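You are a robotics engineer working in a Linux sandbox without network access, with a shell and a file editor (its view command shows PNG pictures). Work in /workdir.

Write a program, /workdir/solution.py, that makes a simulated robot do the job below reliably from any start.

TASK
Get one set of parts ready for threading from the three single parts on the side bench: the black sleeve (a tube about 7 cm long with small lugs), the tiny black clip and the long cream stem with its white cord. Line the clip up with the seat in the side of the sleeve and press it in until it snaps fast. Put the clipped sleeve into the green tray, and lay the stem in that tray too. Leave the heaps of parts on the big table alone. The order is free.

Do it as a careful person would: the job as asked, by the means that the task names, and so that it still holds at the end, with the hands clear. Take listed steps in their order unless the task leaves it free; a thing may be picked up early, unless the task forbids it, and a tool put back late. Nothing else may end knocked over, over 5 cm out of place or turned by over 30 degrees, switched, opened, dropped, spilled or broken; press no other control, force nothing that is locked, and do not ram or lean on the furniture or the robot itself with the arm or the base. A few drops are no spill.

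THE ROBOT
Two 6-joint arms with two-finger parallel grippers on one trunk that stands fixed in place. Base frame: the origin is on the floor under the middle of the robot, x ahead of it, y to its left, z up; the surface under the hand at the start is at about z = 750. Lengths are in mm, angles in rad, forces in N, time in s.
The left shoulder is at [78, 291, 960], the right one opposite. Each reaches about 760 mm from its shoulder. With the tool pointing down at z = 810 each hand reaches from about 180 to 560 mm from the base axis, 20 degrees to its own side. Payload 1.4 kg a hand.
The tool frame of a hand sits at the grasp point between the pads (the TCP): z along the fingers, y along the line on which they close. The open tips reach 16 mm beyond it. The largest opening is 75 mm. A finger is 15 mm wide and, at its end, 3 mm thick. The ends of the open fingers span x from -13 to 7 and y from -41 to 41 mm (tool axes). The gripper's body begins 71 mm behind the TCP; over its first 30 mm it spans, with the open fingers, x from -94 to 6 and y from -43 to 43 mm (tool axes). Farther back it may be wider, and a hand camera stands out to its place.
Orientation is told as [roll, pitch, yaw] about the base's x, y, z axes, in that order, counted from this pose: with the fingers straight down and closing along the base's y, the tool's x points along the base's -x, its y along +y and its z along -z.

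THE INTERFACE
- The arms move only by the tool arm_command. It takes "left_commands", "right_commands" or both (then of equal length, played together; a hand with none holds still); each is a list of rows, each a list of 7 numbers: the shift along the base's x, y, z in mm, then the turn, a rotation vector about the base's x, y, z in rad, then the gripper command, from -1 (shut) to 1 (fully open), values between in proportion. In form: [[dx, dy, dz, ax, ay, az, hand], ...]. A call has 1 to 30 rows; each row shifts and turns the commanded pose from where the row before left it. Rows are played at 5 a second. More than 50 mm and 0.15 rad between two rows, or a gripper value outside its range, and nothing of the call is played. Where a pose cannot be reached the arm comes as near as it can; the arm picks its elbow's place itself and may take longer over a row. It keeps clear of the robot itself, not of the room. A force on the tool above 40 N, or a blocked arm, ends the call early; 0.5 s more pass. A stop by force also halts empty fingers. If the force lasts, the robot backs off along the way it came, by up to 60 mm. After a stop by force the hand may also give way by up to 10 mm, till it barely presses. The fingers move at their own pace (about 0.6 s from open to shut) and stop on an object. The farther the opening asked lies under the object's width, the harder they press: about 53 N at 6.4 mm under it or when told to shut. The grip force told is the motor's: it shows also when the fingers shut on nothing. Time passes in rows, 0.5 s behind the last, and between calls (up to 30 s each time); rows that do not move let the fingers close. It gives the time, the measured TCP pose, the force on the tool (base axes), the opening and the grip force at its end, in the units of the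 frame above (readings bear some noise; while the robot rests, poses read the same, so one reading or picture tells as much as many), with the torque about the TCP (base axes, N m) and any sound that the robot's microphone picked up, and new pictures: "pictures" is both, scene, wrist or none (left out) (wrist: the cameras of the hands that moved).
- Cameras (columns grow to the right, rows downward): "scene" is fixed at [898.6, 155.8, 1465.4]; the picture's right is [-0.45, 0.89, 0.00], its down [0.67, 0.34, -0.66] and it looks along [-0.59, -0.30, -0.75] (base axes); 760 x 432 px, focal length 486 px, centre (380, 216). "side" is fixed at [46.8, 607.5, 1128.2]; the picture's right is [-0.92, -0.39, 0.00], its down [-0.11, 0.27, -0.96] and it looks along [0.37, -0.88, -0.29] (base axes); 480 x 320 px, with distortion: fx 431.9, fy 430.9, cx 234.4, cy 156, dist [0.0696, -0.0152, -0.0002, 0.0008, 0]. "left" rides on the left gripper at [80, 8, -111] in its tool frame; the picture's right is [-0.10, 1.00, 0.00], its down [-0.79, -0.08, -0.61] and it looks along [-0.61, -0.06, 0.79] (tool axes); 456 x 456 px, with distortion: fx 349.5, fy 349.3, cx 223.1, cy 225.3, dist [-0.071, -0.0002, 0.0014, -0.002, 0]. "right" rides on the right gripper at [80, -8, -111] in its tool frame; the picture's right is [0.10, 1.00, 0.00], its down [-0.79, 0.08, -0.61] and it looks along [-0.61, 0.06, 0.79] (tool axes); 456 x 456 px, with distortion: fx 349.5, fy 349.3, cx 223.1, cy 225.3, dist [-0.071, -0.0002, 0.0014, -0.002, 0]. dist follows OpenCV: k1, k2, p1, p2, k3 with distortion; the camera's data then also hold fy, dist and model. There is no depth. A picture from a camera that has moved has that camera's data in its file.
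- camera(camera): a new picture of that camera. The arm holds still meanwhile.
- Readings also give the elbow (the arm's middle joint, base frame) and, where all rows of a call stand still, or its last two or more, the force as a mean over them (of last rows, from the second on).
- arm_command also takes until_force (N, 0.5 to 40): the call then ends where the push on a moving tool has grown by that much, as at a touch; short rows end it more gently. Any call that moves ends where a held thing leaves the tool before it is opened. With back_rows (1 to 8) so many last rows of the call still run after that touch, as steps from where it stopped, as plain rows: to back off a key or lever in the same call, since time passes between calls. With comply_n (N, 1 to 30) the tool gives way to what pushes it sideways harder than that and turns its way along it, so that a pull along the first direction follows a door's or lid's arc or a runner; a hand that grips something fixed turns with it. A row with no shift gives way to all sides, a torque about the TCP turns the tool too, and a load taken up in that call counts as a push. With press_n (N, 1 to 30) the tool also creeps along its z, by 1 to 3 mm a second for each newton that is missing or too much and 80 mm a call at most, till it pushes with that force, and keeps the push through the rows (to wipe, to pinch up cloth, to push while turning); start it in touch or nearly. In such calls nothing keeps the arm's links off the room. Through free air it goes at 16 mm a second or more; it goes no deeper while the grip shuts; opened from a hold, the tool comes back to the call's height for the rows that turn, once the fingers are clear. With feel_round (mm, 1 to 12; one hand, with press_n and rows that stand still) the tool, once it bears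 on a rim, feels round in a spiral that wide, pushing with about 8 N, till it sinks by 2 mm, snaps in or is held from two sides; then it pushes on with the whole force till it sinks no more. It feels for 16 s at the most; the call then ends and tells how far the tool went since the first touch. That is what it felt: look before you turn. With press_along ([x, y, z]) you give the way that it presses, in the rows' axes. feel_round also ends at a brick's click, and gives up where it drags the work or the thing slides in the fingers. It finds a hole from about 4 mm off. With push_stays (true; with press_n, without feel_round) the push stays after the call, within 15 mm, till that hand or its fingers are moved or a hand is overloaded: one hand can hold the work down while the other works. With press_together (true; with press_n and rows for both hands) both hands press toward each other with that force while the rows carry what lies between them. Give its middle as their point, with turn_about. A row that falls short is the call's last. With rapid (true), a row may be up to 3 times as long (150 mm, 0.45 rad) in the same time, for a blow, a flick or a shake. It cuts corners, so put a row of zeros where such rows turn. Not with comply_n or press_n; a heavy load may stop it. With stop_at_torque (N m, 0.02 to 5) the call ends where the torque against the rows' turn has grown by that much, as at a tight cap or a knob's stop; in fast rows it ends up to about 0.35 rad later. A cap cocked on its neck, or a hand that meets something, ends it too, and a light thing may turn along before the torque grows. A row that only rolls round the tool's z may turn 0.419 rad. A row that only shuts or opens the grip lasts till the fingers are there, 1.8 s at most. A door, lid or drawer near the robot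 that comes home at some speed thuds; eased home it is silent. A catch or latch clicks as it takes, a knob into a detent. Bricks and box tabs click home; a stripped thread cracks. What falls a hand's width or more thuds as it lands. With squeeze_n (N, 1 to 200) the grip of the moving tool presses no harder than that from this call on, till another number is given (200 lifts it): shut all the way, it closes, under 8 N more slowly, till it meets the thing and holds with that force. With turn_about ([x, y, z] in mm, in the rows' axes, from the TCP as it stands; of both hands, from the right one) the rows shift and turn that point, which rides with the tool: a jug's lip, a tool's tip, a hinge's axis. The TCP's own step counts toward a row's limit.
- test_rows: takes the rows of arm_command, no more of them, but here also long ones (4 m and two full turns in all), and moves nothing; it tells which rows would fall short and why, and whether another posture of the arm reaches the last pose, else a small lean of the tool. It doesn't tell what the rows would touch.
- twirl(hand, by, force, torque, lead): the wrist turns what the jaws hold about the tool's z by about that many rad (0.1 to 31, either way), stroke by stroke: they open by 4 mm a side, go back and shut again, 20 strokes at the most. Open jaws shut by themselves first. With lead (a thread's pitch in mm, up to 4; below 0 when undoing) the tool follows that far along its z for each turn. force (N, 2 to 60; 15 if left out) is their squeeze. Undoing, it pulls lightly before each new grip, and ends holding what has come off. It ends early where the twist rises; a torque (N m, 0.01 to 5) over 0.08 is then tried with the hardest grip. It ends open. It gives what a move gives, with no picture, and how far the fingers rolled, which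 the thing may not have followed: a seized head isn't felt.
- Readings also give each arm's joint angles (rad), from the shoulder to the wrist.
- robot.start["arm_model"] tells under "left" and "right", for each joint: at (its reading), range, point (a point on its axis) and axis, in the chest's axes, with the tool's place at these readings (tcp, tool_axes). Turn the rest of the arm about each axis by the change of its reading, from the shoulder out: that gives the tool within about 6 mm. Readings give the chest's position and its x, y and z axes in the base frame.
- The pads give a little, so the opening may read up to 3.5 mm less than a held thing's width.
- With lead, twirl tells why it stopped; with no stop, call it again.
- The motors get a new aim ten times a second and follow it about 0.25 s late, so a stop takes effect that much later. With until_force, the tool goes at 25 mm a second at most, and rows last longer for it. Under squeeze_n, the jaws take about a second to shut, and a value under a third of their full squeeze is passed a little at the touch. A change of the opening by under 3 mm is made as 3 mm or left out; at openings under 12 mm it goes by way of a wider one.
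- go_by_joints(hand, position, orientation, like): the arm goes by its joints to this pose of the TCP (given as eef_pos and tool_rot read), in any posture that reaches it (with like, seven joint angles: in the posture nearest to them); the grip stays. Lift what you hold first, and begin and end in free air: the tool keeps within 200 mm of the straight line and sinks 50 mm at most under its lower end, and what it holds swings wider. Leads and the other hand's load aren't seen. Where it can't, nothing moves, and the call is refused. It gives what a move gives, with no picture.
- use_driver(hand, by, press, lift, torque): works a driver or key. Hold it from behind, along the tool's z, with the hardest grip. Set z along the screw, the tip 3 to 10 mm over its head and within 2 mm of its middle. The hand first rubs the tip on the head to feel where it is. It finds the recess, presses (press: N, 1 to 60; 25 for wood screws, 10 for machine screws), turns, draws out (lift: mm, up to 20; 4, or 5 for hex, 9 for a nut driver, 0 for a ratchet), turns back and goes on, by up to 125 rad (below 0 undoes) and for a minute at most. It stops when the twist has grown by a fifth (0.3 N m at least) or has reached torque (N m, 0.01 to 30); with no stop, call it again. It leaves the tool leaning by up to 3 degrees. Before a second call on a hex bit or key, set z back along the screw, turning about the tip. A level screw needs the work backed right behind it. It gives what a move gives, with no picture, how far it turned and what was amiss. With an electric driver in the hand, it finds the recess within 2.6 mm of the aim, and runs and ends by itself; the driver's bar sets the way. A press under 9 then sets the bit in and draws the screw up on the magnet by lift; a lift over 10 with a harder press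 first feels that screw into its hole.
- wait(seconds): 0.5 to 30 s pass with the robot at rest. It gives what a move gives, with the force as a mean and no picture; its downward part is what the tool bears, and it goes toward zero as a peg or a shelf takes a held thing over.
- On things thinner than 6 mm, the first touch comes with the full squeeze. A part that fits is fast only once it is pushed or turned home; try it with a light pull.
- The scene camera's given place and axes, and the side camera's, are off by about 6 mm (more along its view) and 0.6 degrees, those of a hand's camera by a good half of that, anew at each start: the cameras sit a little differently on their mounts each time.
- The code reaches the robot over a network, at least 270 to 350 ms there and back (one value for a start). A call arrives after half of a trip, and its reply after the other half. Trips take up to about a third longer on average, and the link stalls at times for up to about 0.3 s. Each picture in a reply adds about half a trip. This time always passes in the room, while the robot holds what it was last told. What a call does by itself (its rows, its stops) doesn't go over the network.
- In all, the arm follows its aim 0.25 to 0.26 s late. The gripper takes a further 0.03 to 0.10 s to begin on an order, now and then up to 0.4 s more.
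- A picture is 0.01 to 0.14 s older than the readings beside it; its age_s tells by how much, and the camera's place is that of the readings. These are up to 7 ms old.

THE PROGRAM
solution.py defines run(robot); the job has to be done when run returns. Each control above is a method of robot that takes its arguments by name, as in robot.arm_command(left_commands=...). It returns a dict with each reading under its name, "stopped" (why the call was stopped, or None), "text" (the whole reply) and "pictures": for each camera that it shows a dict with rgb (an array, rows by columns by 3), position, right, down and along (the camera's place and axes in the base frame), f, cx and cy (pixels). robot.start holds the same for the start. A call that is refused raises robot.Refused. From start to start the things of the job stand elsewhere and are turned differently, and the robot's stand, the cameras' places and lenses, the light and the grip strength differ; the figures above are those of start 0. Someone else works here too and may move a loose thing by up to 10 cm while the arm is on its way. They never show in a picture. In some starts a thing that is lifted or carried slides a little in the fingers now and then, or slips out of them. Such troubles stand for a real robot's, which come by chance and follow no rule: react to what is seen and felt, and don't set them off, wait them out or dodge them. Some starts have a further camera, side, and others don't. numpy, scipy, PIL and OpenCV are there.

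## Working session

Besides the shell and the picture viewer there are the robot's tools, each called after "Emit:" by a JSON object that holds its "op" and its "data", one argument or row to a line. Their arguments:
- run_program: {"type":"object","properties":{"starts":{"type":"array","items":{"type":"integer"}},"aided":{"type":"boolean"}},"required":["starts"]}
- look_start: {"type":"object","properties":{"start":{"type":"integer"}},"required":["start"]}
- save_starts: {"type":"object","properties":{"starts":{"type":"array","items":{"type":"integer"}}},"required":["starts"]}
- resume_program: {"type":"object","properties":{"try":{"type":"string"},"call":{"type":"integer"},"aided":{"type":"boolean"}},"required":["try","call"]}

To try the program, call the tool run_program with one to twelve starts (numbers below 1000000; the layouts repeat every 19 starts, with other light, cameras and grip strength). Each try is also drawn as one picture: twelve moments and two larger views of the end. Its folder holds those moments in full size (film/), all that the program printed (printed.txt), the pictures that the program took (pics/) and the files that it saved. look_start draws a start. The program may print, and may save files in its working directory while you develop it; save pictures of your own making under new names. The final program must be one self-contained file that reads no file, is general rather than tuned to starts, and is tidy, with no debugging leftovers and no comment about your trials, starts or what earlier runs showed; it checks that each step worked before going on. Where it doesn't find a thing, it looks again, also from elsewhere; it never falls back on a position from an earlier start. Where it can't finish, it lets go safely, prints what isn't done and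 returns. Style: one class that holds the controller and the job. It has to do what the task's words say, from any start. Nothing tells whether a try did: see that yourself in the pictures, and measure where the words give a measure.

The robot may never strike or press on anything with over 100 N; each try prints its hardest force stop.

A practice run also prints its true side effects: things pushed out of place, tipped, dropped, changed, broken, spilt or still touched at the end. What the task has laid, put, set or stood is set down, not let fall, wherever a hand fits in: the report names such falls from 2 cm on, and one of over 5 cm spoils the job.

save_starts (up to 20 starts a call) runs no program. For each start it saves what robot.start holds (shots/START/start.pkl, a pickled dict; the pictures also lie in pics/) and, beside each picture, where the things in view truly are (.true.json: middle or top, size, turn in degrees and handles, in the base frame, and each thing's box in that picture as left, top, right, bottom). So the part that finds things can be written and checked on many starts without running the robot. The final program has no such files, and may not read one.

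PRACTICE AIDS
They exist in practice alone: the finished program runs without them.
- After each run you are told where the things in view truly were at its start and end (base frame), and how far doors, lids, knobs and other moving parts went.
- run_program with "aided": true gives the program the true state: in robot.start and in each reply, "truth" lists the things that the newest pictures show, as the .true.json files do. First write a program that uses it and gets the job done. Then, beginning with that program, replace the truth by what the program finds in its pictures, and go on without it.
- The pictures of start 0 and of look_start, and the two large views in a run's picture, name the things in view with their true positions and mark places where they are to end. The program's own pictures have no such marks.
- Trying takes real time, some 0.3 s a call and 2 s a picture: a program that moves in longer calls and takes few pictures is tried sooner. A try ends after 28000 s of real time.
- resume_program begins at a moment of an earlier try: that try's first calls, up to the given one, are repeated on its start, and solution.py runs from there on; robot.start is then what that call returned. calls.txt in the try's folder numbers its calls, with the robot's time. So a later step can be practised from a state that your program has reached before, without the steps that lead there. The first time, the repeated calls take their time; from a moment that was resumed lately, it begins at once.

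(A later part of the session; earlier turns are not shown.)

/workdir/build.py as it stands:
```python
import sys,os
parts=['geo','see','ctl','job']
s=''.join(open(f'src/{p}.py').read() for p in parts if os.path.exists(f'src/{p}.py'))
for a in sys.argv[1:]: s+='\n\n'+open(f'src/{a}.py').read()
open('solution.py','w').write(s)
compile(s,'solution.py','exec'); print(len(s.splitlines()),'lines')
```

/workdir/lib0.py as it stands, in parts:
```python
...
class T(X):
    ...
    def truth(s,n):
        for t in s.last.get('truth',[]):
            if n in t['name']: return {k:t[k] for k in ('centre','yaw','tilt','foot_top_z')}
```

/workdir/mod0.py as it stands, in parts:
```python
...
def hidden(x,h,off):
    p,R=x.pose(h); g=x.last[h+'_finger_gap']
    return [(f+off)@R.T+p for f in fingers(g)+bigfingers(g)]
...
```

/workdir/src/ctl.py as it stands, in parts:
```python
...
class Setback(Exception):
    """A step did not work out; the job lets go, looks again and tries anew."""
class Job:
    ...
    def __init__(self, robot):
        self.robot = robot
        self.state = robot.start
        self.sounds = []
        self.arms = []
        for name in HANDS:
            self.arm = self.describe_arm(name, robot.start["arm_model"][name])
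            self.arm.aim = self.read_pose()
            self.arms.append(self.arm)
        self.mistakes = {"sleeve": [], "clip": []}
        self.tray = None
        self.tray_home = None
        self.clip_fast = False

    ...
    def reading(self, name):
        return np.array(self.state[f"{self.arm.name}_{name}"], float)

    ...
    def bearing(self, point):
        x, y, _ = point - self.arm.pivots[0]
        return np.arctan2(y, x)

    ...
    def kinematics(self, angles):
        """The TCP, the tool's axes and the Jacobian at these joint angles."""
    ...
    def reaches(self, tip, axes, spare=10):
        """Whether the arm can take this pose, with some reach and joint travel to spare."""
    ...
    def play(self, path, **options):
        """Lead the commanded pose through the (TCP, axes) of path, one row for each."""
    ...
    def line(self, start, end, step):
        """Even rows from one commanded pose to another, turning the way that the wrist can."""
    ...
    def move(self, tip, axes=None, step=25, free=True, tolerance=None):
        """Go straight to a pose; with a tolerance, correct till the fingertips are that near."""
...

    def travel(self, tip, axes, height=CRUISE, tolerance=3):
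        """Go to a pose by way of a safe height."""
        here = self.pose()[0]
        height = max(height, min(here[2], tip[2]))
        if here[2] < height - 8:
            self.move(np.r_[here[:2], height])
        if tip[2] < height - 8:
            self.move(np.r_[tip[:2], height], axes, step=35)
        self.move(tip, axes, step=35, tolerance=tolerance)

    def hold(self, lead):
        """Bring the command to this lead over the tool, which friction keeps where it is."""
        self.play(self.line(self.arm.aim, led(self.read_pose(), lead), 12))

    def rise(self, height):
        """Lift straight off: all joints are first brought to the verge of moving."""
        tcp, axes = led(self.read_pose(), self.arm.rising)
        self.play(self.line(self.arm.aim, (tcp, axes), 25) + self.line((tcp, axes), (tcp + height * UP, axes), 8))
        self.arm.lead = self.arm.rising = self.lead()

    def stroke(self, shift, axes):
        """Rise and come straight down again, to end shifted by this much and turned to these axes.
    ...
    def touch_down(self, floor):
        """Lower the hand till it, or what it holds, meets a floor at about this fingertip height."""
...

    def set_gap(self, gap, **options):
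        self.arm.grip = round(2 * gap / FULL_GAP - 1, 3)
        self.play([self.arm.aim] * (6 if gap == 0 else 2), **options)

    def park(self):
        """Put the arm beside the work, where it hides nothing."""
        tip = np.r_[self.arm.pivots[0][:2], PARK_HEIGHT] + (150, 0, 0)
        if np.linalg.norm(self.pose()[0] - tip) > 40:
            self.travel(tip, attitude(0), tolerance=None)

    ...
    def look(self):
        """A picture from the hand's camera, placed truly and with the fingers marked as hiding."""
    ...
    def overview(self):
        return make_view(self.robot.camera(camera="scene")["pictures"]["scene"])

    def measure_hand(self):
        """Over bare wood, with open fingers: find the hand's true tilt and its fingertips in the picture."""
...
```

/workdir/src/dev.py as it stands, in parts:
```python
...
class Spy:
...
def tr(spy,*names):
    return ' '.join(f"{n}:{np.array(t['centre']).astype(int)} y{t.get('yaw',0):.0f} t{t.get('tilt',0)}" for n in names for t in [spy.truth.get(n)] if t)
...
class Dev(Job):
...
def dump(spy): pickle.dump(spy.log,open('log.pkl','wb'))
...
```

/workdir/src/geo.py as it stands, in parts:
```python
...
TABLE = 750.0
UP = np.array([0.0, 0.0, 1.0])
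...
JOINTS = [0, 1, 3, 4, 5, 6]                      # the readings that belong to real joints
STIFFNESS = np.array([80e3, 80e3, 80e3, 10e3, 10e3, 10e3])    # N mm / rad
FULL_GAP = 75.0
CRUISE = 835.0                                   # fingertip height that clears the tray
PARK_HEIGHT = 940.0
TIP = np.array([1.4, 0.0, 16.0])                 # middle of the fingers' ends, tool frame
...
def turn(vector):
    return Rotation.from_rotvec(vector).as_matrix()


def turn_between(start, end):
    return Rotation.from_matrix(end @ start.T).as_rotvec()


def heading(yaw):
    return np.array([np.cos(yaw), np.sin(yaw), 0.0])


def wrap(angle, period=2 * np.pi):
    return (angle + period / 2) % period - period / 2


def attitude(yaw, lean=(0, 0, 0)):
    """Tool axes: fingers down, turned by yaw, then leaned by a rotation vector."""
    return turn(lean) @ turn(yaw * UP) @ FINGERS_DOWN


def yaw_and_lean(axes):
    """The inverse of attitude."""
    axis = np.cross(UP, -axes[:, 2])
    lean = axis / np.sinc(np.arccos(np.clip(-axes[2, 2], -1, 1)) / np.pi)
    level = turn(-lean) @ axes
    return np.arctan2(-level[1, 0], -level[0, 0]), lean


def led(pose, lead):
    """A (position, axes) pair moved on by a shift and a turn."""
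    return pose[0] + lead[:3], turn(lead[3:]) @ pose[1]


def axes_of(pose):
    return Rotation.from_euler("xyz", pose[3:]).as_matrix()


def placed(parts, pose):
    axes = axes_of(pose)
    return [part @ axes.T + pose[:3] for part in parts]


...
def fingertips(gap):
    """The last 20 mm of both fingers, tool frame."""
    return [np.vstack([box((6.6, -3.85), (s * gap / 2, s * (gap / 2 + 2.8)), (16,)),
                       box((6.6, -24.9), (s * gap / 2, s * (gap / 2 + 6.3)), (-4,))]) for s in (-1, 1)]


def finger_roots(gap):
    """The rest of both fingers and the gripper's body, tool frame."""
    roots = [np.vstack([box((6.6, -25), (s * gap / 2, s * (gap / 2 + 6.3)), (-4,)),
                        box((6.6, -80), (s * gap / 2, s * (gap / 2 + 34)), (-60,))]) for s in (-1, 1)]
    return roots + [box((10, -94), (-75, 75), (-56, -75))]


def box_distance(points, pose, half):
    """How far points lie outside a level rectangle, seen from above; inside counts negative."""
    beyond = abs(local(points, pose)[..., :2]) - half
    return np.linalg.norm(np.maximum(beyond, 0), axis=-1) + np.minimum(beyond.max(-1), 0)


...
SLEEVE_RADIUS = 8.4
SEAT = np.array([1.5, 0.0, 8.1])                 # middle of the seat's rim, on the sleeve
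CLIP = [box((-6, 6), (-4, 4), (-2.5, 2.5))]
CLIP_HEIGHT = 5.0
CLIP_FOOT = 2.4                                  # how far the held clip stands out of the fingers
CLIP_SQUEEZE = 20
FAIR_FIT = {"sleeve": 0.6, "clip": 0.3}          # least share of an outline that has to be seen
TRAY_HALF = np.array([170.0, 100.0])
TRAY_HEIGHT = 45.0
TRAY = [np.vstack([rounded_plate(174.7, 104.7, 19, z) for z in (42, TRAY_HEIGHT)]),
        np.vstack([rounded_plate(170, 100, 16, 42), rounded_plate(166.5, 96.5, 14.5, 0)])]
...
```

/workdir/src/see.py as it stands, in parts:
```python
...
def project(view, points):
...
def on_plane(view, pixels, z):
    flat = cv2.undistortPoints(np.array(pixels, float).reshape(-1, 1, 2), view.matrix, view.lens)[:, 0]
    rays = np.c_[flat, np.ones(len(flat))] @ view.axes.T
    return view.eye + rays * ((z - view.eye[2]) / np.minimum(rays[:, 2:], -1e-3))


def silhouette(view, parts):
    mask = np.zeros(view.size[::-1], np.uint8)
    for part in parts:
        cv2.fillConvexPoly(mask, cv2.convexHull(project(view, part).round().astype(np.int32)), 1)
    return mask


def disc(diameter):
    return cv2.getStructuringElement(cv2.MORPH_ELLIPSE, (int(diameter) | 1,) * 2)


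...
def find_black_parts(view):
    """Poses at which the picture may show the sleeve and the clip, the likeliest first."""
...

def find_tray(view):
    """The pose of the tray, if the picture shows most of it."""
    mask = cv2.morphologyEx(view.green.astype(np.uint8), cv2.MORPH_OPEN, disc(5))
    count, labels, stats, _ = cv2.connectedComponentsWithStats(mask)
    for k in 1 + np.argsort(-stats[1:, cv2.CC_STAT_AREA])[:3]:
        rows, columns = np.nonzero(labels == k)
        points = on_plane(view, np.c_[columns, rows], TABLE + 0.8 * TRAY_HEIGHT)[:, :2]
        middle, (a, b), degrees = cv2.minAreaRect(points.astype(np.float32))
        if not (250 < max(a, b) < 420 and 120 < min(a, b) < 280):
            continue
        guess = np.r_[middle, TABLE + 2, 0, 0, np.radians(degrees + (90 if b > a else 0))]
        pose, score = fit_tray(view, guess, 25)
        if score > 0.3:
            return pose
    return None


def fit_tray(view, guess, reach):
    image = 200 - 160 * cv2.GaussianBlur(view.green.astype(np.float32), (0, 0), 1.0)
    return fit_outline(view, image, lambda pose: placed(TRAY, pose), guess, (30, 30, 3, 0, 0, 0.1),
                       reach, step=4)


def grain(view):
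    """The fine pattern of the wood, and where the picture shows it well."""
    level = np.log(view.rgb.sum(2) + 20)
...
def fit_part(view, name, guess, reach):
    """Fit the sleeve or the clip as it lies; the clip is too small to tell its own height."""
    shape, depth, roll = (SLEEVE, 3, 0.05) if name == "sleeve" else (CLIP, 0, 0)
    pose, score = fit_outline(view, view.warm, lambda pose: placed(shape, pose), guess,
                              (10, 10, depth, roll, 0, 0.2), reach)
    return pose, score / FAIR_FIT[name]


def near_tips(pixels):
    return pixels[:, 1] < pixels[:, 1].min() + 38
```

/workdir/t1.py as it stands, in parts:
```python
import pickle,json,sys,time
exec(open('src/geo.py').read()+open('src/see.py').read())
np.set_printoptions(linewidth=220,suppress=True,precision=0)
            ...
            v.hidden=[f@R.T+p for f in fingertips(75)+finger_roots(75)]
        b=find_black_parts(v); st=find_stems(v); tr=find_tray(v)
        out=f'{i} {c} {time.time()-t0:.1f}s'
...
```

View /workdir/v/m.png

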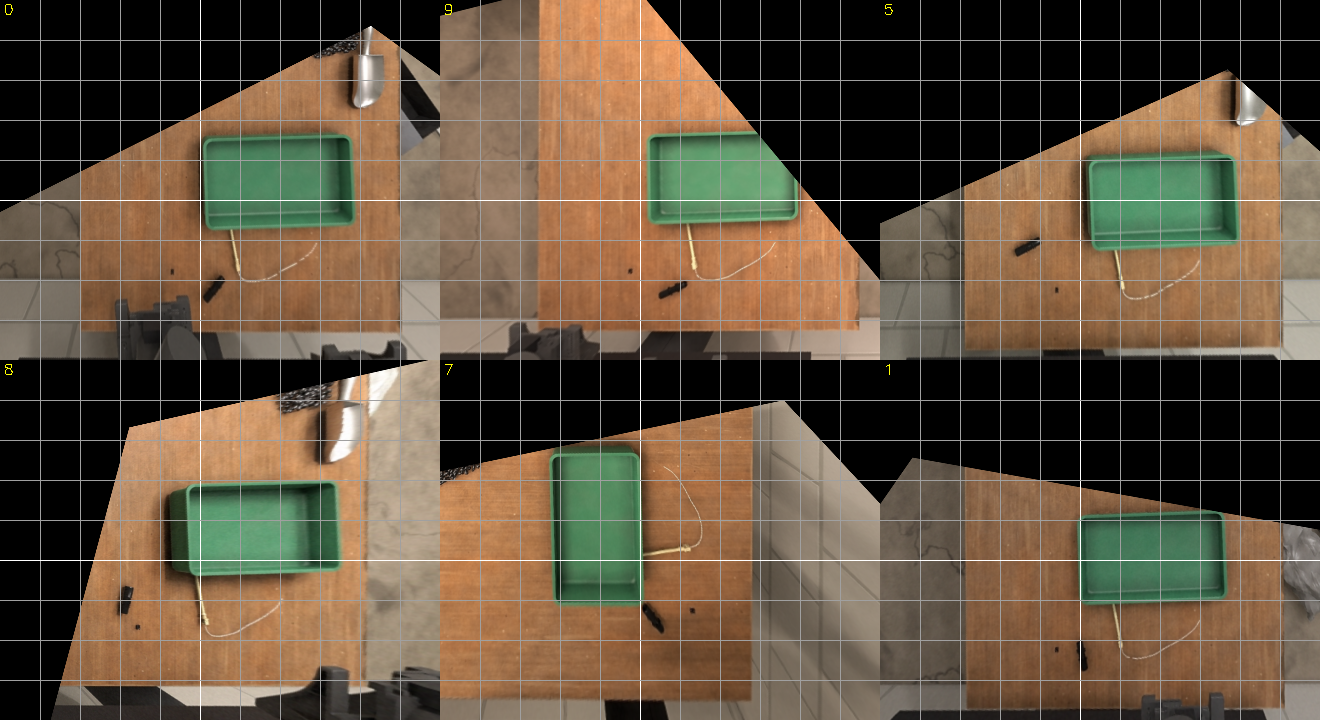

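```bash
cd /workdir && python3 - <<'E'
s=open('src/see.py').read()
a=s.index("def find_tray(view):"); b=s.index("def fit_tray(")
s=s[:a]+'''def find_tray(view):
    """The pose of the tray, if the picture shows at least one end of it; else None."""
    mask = cv2.morphologyEx(view.green.astype(np.uint8), cv2.MORPH_OPEN, disc(5))
    count, labels, stats, _ = cv2.connectedComponentsWithStats(mask)
    shown = silhouette(view, view.hidden) == 0
    fits = []
    for k in 1 + np.argsort(-stats[1:, cv2.CC_STAT_AREA])[:2]:
        rows, columns = np.nonzero(labels == k)
        points = on_plane(view, np.c_[columns, rows], TABLE + 0.8 * TRAY_HEIGHT)[::7, :2]
        for yaw in np.arange(0, np.pi, np.pi / 24):
            axes = turn(yaw * UP)[:2, :2]
            low, high = (points @ axes).min(0) + TRAY_HALF, (points @ axes).max(0) - TRAY_HALF
            for middle in itertools.product(*zip(low, high)):
                guess = np.r_[axes @ middle, TABLE + 2, 0, 0, yaw]
                covered = (silhouette(view, placed(TRAY, guess)) > 0) & shown
                fits.append((np.count_nonzero(covered & (labels == k))
                             / np.count_nonzero(covered | (labels == k)), guess))
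    overlap, guess = max(fits, key=lambda fit: fit[0], default=(0, None))
    if overlap < 0.75:
        return None
    pose, score = fit_tray(view, guess, 25)
    return pose if score > 0.3 else None


'''+s[b:]
a=s.index("def near_tips")
s=s[:a]+'''def dark_stretch(view, origin, direction, reach):
    """Where along a line the wood is hidden by something: from and to, counted from origin."""
    steps = np.arange(-reach, reach, 0.1)
    pixels = project(view, origin + np.outer(steps, direction))
    profile = map_coordinates(view.orange, pixels.T[::-1], order=1, mode="nearest")
    slope = profile[8:] - profile[:-8]
    return steps[4 + slope.argmin()], steps[4 + slope.argmax()]


'''+s[a:]
open('src/see.py','w').write(s)
s=open('src/geo.py').read()
s=s.replace("SEAT = np.array([1.5, 0.0, 8.1])                 # middle of the seat's rim, on the sleeve","SEAT = np.array([2.0, 0.0, 6.8])                 # where the loose clip's foot rests on the sleeve")
s=s.replace("CLIP_FOOT = 2.4 ","CLIP_FOOT = 2.0 ").replace("CLIP_SQUEEZE = 20\n","").replace('"sleeve": 0.6','"sleeve": 0.45')
open('src/geo.py','w').write(s)
s=open('src/ctl.py').read()
s=s.replace("height=CRUISE, tolerance=3","height=CRUISE, tolerance=6")
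s=s.replace('''    def set_gap(self, gap, **options):
        self.arm.grip = round(2 * gap / FULL_GAP - 1, 3)
        self.play([self.arm.aim] * (6 if gap == 0 else 2), **options)
''','''    def set_gap(self, gap):
        grip = round(2 * gap / FULL_GAP - 1, 3)
        if grip != self.arm.grip:
            self.arm.grip = grip
            self.play([self.arm.aim] * 4)
''')
open('src/ctl.py','w').write(s)
E
cat > src/job.py <<'E'

    def log(self, *a, **k):
        pass

    def outlooks(self):
        """Pictures of the bench: first the scene camera's, then the hands' from above."""
        for self.arm in self.arms:
            self.park()
        yield self.overview()
        for self.arm in self.arms:
            inward = -np.sign(self.arm.pivots[0][1])
            for swing, distance in ((1.0, 330), (0.5, 400), (0.0, 330)):
                tip = np.r_[self.arm.pivots[0][:2], PARK_HEIGHT] + distance * heading(inward * swing)
                self.travel(tip, attitude(inward * swing), tolerance=None)
                self.set_gap(FULL_GAP)
                yield self.look()
            self.park()

    def search(self, name, find):
        """The first pose that find gives within reach, but for places that proved wrong before."""
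        for view in self.outlooks():
            for pose in find(view):
                distance = min(np.linalg.norm((pose[:3] - arm.pivots[0])[:2]) for arm in self.arms)
                doubted = not view.hidden and any(np.linalg.norm(pose[:2] - place) < 15
                                                  for thing, place in self.mistakes if thing == name)
                if distance < 750 and pose[0] > 190 and not doubted:
                    self.log("search", name, pose[:3], np.degrees(pose[5]))
                    return pose
        raise Setback(f"the {name} is nowhere to be seen")

    def search_part(self, name):
        return self.search(name, lambda view: find_black_parts(view)[name])

    def search_tray(self):
        self.tray = self.search("tray", find_trays)

    def recognise(self, view, name, expected):
        """The pose of the sleeve or the clip in a hand's picture, or None."""
        guesses = sorted(find_black_parts(view)[name], key=lambda pose: np.linalg.norm(pose[:2] - expected[:2]))
        turns, reach = ((0, np.pi), 16) if name == "sleeve" else (np.arange(4) * np.pi / 4, 5)
        for guess in guesses[:3] + [expected]:
            pose, score = max((fit_part(view, name, guess + (0, 0, 0, 0, 0, angle), reach) for angle in turns),
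                              key=lambda fit: fit[1])
            self.log("recognise", name, pose=pose, score=score, view=view)
            if score > 1 and np.linalg.norm(pose[:2] - expected[:2]) < 150:
                return pose
        return None

    def track(self, view, name, pose):
        """Fit a thing anew that was seen close by a moment ago."""
        for reach in (8, 16):
            fitted, score = fit_part(view, name, pose, reach)
            self.log("track", name, pose=fitted, score=score, view=view)
            if score > 1:
                return fitted
        raise Setback(f"the {name} has gone from its place")

    # ------------------------------------------------------------ choosing poses

    def clears_tray(self, tip, axes, gap):
        """Whether the hand in this pose stays off the tray's walls."""
        for part in fingertips(gap) + finger_roots(gap):
            corners = (part - TIP) @ axes.T + tip
            points = np.linspace(corners[:, None], corners[None], 7).reshape(-1, 3)
            distance = box_distance(points[points[:, 2] < TABLE + TRAY_HEIGHT + 10], self.tray, TRAY_HALF)
            if not ((distance > 8).all() or (distance < -10).all()):
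                return False
        return True

    def strain(self, tip, axes):
        """A cost for how far the arm has to stretch and twist to take a pose."""
        twist = abs(wrap(yaw_and_lean(axes)[0] - self.bearing(tip)))
        return np.linalg.norm((tip - self.arm.pivots[0])[:2]) + 30 * twist

    def grip_for(self, pose, gap):
        """The cost and the axes of the arm's best upright pose along a thing."""
        options = [(self.strain(pose[:3], axes) + 100 * (not self.reaches(pose[:3], axes, 40))
                    + 300 * (not self.clears_tray(pose[:3], axes, gap)), axes)
                   for axes in (attitude(pose[5]), attitude(pose[5] + np.pi)) if self.reaches(pose[:3], axes)]
        return min(options, key=lambda option: option[0], default=(np.inf, None))

    def choose_arm(self, plan):
        """Take the arm whose plan costs least, park the other, and give that plan without its cost."""
        plans = [plan() for self.arm in self.arms]
        best = int(np.argmin([cost for cost, _ in plans]))
        if np.isinf(plans[best][0]):
            raise Setback("neither arm can reach")
        self.arm = self.arms[1 - best]
        self.park()
        self.arm = self.arms[best]
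        return plans[best][1]

    def along(self, pose):
        """Upright axes along a thing, turned as little as possible from the present ones."""
        yaw = yaw_and_lean(self.pose()[1])[0]
        return attitude(yaw + wrap(pose[5] - yaw, np.pi))

    def hover(self, place, axes):
        """With open fingers, get a picture of a place from above."""
        above = np.r_[place[:2], CRUISE] - 15 * axes[:, 0]
        for _ in range(12):
            if not self.reaches(above, axes, 20):
                above -= 10 * heading(self.bearing(above))
        self.travel(above, axes)
        self.set_gap(FULL_GAP)
        return self.look()

    def locate(self, name, guess):
        """Go and look where the sleeve or the clip is thought to lie; gives its pose as the hand sees it."""
        axes = self.grip_for(guess, 20)[1]
        if axes is None or name == "clip":
            axes = attitude(self.bearing(guess[:3]))
        view = self.hover(guess, axes)
        if not self.arm.measured:
            self.measure_hand()
            view = self.look()
        pose = self.recognise(view, name, guess)
        if pose is None:
            self.mistakes.append((name, guess[:2]))
            raise Setback(f"the {name} is not where it seemed to be")
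        return pose

    def come_over(self, name, pose, height, travel_height=CRUISE):
        """Bring the fingertips over the sleeve or the clip and along it; gives its pose from there."""
        for _ in range(3):
            axes = self.grip_for(pose, 20)[1]
            if axes is None:
                raise Setback(f"the {name} is out of reach")
            self.travel(pose[:3] + height * UP - 8 * axes[:, 0], axes, travel_height)
            expected, pose = pose, self.recognise(self.look(), name, pose)
            if pose is None:
                break
            if np.linalg.norm(pose[:2] - expected[:2]) < 20 and abs(wrap(pose[5] - expected[5], np.pi)) < 0.3:
                return pose
        raise Setback(f"the {name} has gone from its place")

    # ------------------------------------------------------------ clip and sleeve

    def pick_clip(self, clip):
        """Grip the clip a little above its foot; gives the foot's place in the tool's axes."""
        clip = self.come_over("clip", clip, 32)
        self.set_gap(20)
        self.move(clip[:3] + 9 * UP, self.along(clip), step=6)
        view = self.look()
        clip = self.track(view, "clip", clip)
        upright = self.along(clip)
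        self.stroke(clip[:3] + 5 * UP - self.pose()[0], upright)
        self.arm.lead = self.lead()
        self.touch_down(TABLE)
        table = self.pose()[0][2]
        self.log("table", table)
        clip[:3] = on_plane(view, project(view, clip[:3]), table + CLIP_HEIGHT / 2)[0]
        shift = (CLIP_FOOT + 0.5) * UP
        for _ in range(10):
            self.stroke(shift, upright)
            clip = self.track(self.look(), "clip", clip)
            tip, axes = self.pose()
            error = tip - np.r_[clip[:2], table + CLIP_FOOT]
            self.log("pick", error @ axes * (1, 1, -1), np.degrees(turn_between(axes, self.along(clip))))
            if (abs(error @ axes) < (1.8, 2.5, 0.6)).all():
                break
            shift = -0.7 * error
        else:
            raise Setback("the fingers would not settle at the clip")
        self.hold(0.7 * self.lead() + 0.3 * self.arm.rising)
        self.set_gap(0)
        foot = max(self.pose()[0][2] - table, 0)
        self.rise(25)
        return self.clip_in_hand(foot)

    def clip_in_hand(self, foot):
        """Measure the held clip in the slit between the fingers, with wood behind it."""
        view, (tip, axes), gap = self.look(), self.pose(), self.reading("finger_gap")
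        far, near = dark_stretch(view, tip + (foot - CLIP_HEIGHT) * axes[:, 2], axes[:, 0], 14)
        self.log("in hand", far, near, foot, gap)
        if not (5 < gap < 8.5 and 7 < near - far < 16):
            raise Setback("the clip is not rightly in the fingers")
        return np.array([far + 6, 0, foot])

    def line_up(self, sleeve, foot, tolerance):
        """Set the clip's foot, at this place in the tool's axes, onto the seat; gives the sleeve's pose."""
        def error_now():
            tip, axes = self.pose()
            return tip + axes @ foot - sleeve[:3] - axes_of(sleeve) @ SEAT

        shift, height, touching = 9 * UP - error_now(), 5.5, False
        for count in range(16):
            self.stroke(shift, self.along(sleeve))
            view, (tip, axes) = self.look(), self.pose()
            view.hidden.append((CLIP[0] + foot - (0, 0, CLIP_HEIGHT / 2)) @ axes.T + tip)
            sleeve = self.track(view, "sleeve", sleeve)
            error = raw = error_now()
            if touching:
                ray = tip - view.eye
                error = error - ray * (error[2] - 0.4) / ray[2]
            aligned = (abs(error @ axes)[:2] < tolerance).all()
            self.log("seat", touching, error @ turn(sleeve[5] * UP), raw[2], np.degrees(turn_between(axes, self.along(sleeve))), self.reading("force")[2], np.sign(axes[:,0]@heading(sleeve[5])))
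            if touching and aligned:
                return sleeve
            if touching:
                shift = -0.6 * error * (1, 1, 0)
                continue
            self.arm.lead = self.lead()
            shift = (height * UP - error) * (0.7 if count else 1)
            if aligned and abs(error[2] - height) < 2.5:
                shift[2], touching = -1.5 - error[2], True
        raise Setback("the hand would not line up with the seat")

    def press(self):
        """Press straight down, harder and harder, till a snap is heard; then ease off."""
        start, tip, heard = self.arm.aim, self.pose()[0], len(self.sounds)
        for force in range(6, 28, 3):
            jacobian = self.kinematics(self.reading("joint angles")[JOINTS])[2]
            lead = jacobian @ (jacobian.T @ np.r_[-force * UP, 0, 0, 0] / STIFFNESS)
            self.play(self.line(self.arm.aim, led(start, lead), 4))
            way = self.pose()[0] - tip
            self.log("push", force, way, self.reading("force"))
            if len(self.sounds) > heard or np.linalg.norm(way[:2]) > 3 or way[2] < -7:
                break
        self.play(self.line(self.arm.aim, start, 6))
        self.rise(25)

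    def snap_clip(self):
        self.search_tray()
        sleeve, clip = self.search_part("sleeve"), self.search_part("clip")
        self.choose_arm(lambda: (max(self.grip_for(sleeve, 20)[0], self.grip_for(clip, 20)[0]), None))
        sleeve, clip = self.locate("sleeve", sleeve), self.locate("clip", clip)
        foot = self.pick_clip(clip)
        sleeve = self.line_up(self.come_over("sleeve", sleeve, 32, TABLE + 35), foot, (1.0, 1.0))
        self.hold((self.arm.lead + self.arm.rising) / 2)
        self.set_gap(25)
        self.rise(12)
        self.set_gap(0)
        self.log("after", "open")
        self.line_up(sleeve, np.array([0, 0, CLIP_HEIGHT]), (1.5, 0.9))
        self.press()
        self.look()
        self.log("after", "press")

    # ------------------------------------------------------------ tray

    def tray_grip(self, goal):
        """The cost of the arm's best grip on the tray's wall for carrying it to goal, and that grip."""
        walls = [(x, side * (TRAY_HALF[1] - 1.5), 0) for x in np.arange(-90, 91, 15) for side in (-1, 1)]
        walls += [(side * (TRAY_HALF[0] - 1.5), y, np.pi / 2) for y in (-30, 0, 30) for side in (-1, 1)]
        options = []
        for (x, y, yaw), flip in itertools.product(walls, (0, np.pi)):
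            poses = [on_wall(tray, (x, y, yaw + flip)) for tray in (self.tray, goal)]
            cost = max(self.strain(*pose) for pose in poses) + 1.5 * min(abs(x), abs(y) + 100)
            options.append((cost, poses, (x, y, yaw + flip)))
        for cost, poses, grip in sorted(options, key=lambda option: option[0]):
            if all(self.reaches(tip + height * UP, axes) for tip, axes in poses for height in (0, 50)):
                return cost, grip
        return np.inf, None

    def carry_tray(self, goal):
        """Lift the tray by its wall and set it down at goal."""
        grip = self.choose_arm(lambda: self.tray_grip(goal))
        tip, axes = on_wall(self.tray, grip)
        seen, score = fit_tray(self.hover(tip, axes), self.tray, 40)
        self.log("tray", grip, seen - self.tray, score)
        if score < 0.3 or np.linalg.norm(seen[:2] - self.tray[:2]) > 45:
            raise Setback("the tray is not where it seemed to be")
        tip, axes = on_wall(seen, grip)
        self.set_gap(45)
        self.move(tip + 35 * UP, axes, step=12, tolerance=4)
        self.move(tip, axes, step=10, tolerance=4)
        self.set_gap(0)
        self.log("tray gap", self.reading("finger_gap"))
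        if not 1.8 < self.reading("finger_gap") < 9:
            raise Setback("the fingers missed the tray's wall")
        self.move(tip + 22 * UP, axes, step=6, tolerance=5)
        end, turned = on_wall(seen + goal - self.tray, grip)
        self.move(end + 22 * UP, turned, step=10, tolerance=5)
        self.move(end + 8 * UP, turned, step=5)
        self.touch_down(end[2] - 2)
        self.tray = goal
        self.set_gap(45)
        self.travel(np.r_[end[:2], CRUISE], turned, tolerance=None)
E
python3 - <<'E'
s=open('/workdir/src/see.py').read()
s=s.replace('''def find_tray(view):
    """The pose of the tray, if the picture shows at least one end of it; else None."""''','''def find_trays(view):
    """The pose of the tray in a list, if the picture shows at least one end of it."""''').replace('''    if overlap < 0.75:
        return None
    pose, score = fit_tray(view, guess, 25)
    return pose if score > 0.3 else None''','''    if overlap < 0.75:
        return []
    pose, score = fit_tray(view, guess, 25)
    return [pose] if score > 0.3 else []''')
open('/workdir/src/see.py','w').write(s)
s=open('/workdir/src/geo.py').read()
s+='''

def on_wall(tray, grip):
    """The hand's pose for a grip (x, y, yaw) on the wall of a tray."""
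    return np.r_[(tray[:3] + axes_of(tray) @ (*grip[:2], 0))[:2], TABLE + 24], attitude(tray[5] + grip[2])
'''
open('/workdir/src/geo.py','w').write(s)
s=open('/workdir/src/ctl.py').read()
s=s.replace('self.mistakes = {"sleeve": [], "clip": []}','self.mistakes = []')
open('/workdir/src/ctl.py','w').write(s)
s=open('/workdir/t1.py').read()
s=s.replace("tr=find_tray(v)","tr=(find_trays(v)+[None])[0]")
open('/workdir/t1.py','w').write(s)
E
python3 t1.py scene 0 2 9 11 16 | cut -c1-250; python3 t1.py left,right 0 1 2 3 7 9 16 | cut -c1-200
cat > src/x5.py <<'E'
def run(robot):
    spy=Spy(robot); j=Dev(spy)
    try:
        j.search_tray(); home=j.tray.copy()
        d=np.array([0,-100,0,0,0,0]) if abs(np.sin(home[5]))>0.7 else np.array([0,125,0,0,0,0])
        j.carry_tray(home+d); j.search_tray(); print(tr(spy,'tray','stem'))
        s=spy.truth['stem']; c=np.array(s['centre']); y=np.radians(s['yaw']); y=j.bearing(c)+wrap(y-j.bearing(c),np.pi)
        for j.arm in j.arms:
            if np.linalg.norm((c-j.arm.pivots[0])[:2])<580 and (j.arm.name=='left')==(d[1]>0):
                for k in (-50,40): j.hover(c+k*heading(y),attitude(y))
                j.park()
        j.carry_tray(home); j.search_tray(); print(tr(spy,'tray','stem'))
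        j.snap_clip()
    except Exception: traceback.print_exc()
    dump(spy)
E
python3 build.py dev x5
```

```text
0 scene 0.1s sleeve [-7.  1.] clip [-6.  1.] [-88.  42.] stem [-12.  -2.] L94 y1 tray [-5.  2.  6.] -0.4
2 scene 0.1s sleeve [ -3. -12.] clip [-129.  134.] [ -4. -12.] stem [ -5. -14.] L99 y0 tray [  3. -15.  13.] -0.1
9 scene 0.1s sleeve [-6.  3.] clip [-5.  4.] [-167. -189.] [-149.  128.] stem [-9.  4.] L106 y-1 tray [-3. -0.  8.] -0.3
11 scene 0.1s sleeve [ 2. -1.] clip [-204.  306.] [ 1. -1.] [327. 613.] stem [1. 0.] L107 y0 [-908.  878.] L47 y79 tray [ 2. -3.  6.] -0.3
16 scene 0.1s sleeve [28. 20.] clip [27. 21.] [-219.  856.] stem  tray [14. 13. -1.] -0.3
0 left 0.1s sleeve  clip [-3.  9.] stem 
0 right 0.1s sleeve [  1. -10.] clip  stem [ -0. -10.] L116 y-4
1 left 0.1s sleeve [-6. -4.] clip [-4. -4.] [231. 242.] stem [ 1. -8.] L126 y2
1 right 0.1s sleeve  clip  stem [ -4. -17.] L132 y-1 tray [  2. -11.  -7.] 0.7
2 left 0.1s sleeve [-7.  4.] clip [-1.  5.] [   8. -151.] stem [-5.  7.] L129 y-1 [129.  87.] L82 y-8
2 right 0.1s sleeve [-13.  29.] clip [-12.  21.] stem [13. 19.] L114 y3
3 left 0.1s sleeve [  1. -10.] clip [  6. -13.] [ 160. -142.] stem [ 18. -19.] L143 y3 [131.  81.] L81 y-11
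3 right 0.1s sleeve  clip  stem [-14.  -6.] L136 y2 tray [-8.  2.  5.] 2.0
7 left 0.1s sleeve [  9. -12.] clip  stem 
7 right 0.1s sleeve [ 1. 12.] clip [ 2. 11.] stem 
9 left 0.1s sleeve [-1. 18.] clip [ 3. 12.] [  12. -141.] stem 
9 right 0.1s sleeve [11. -1.] clip [ 121. -163.] stem 
16 left 0.1s sleeve  clip  stem [31.  1.] L72 y4
16 right 0.1s sleeve [-25. -14.] clip [-14.  -9.] [105. 126.] stem  tray [-31.  -0.   2.] 1.5
975 lines
```

```bash
cd /workdir && ls && wc -l src/*.py && cat build.py
```

```text
a10.py
a11.py
a12.py
a13.py
a14.py
a2.py
a3.py
a4.py
a5.py
a6.py
a8.py
a8b.py
a9.py
build.py
e1.py
e10.py
e11.py
e12.py
e13.py
e14.py
e15.py
e16.py
e17.py
e18.py
e2.py
e3.py
e4.py
e5.py
e6.py
e7.py
e8.py
e9.py
fit0.py
lib0.py
look0.py
mod0.py
mont.py
pics
runs
shots
solution.py
src
st0.py
start0
t1.py
t2.py
t3.py
t4.py
t5.py
t6.py
t7.py
t8.py
v
  222 src/ctl.py
   42 src/dev.py
  134 src/geo.py
  279 src/job.py
  279 src/see.py
   15 src/x1.py
   22 src/x2.py
   26 src/x3.py
   25 src/x4.py
   15 src/x5.py
 1059 total
import sys,os
parts=['geo','see','ctl','job']
s=''.join(open(f'src/{p}.py').read() for p in parts if os.path.exists(f'src/{p}.py'))
for a in sys.argv[1:]: s+='\n\n'+open(f'src/{a}.py').read()
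open('solution.py','w').write(s)
compile(s,'solution.py','exec'); print(len(s.splitlines()),'lines')
```

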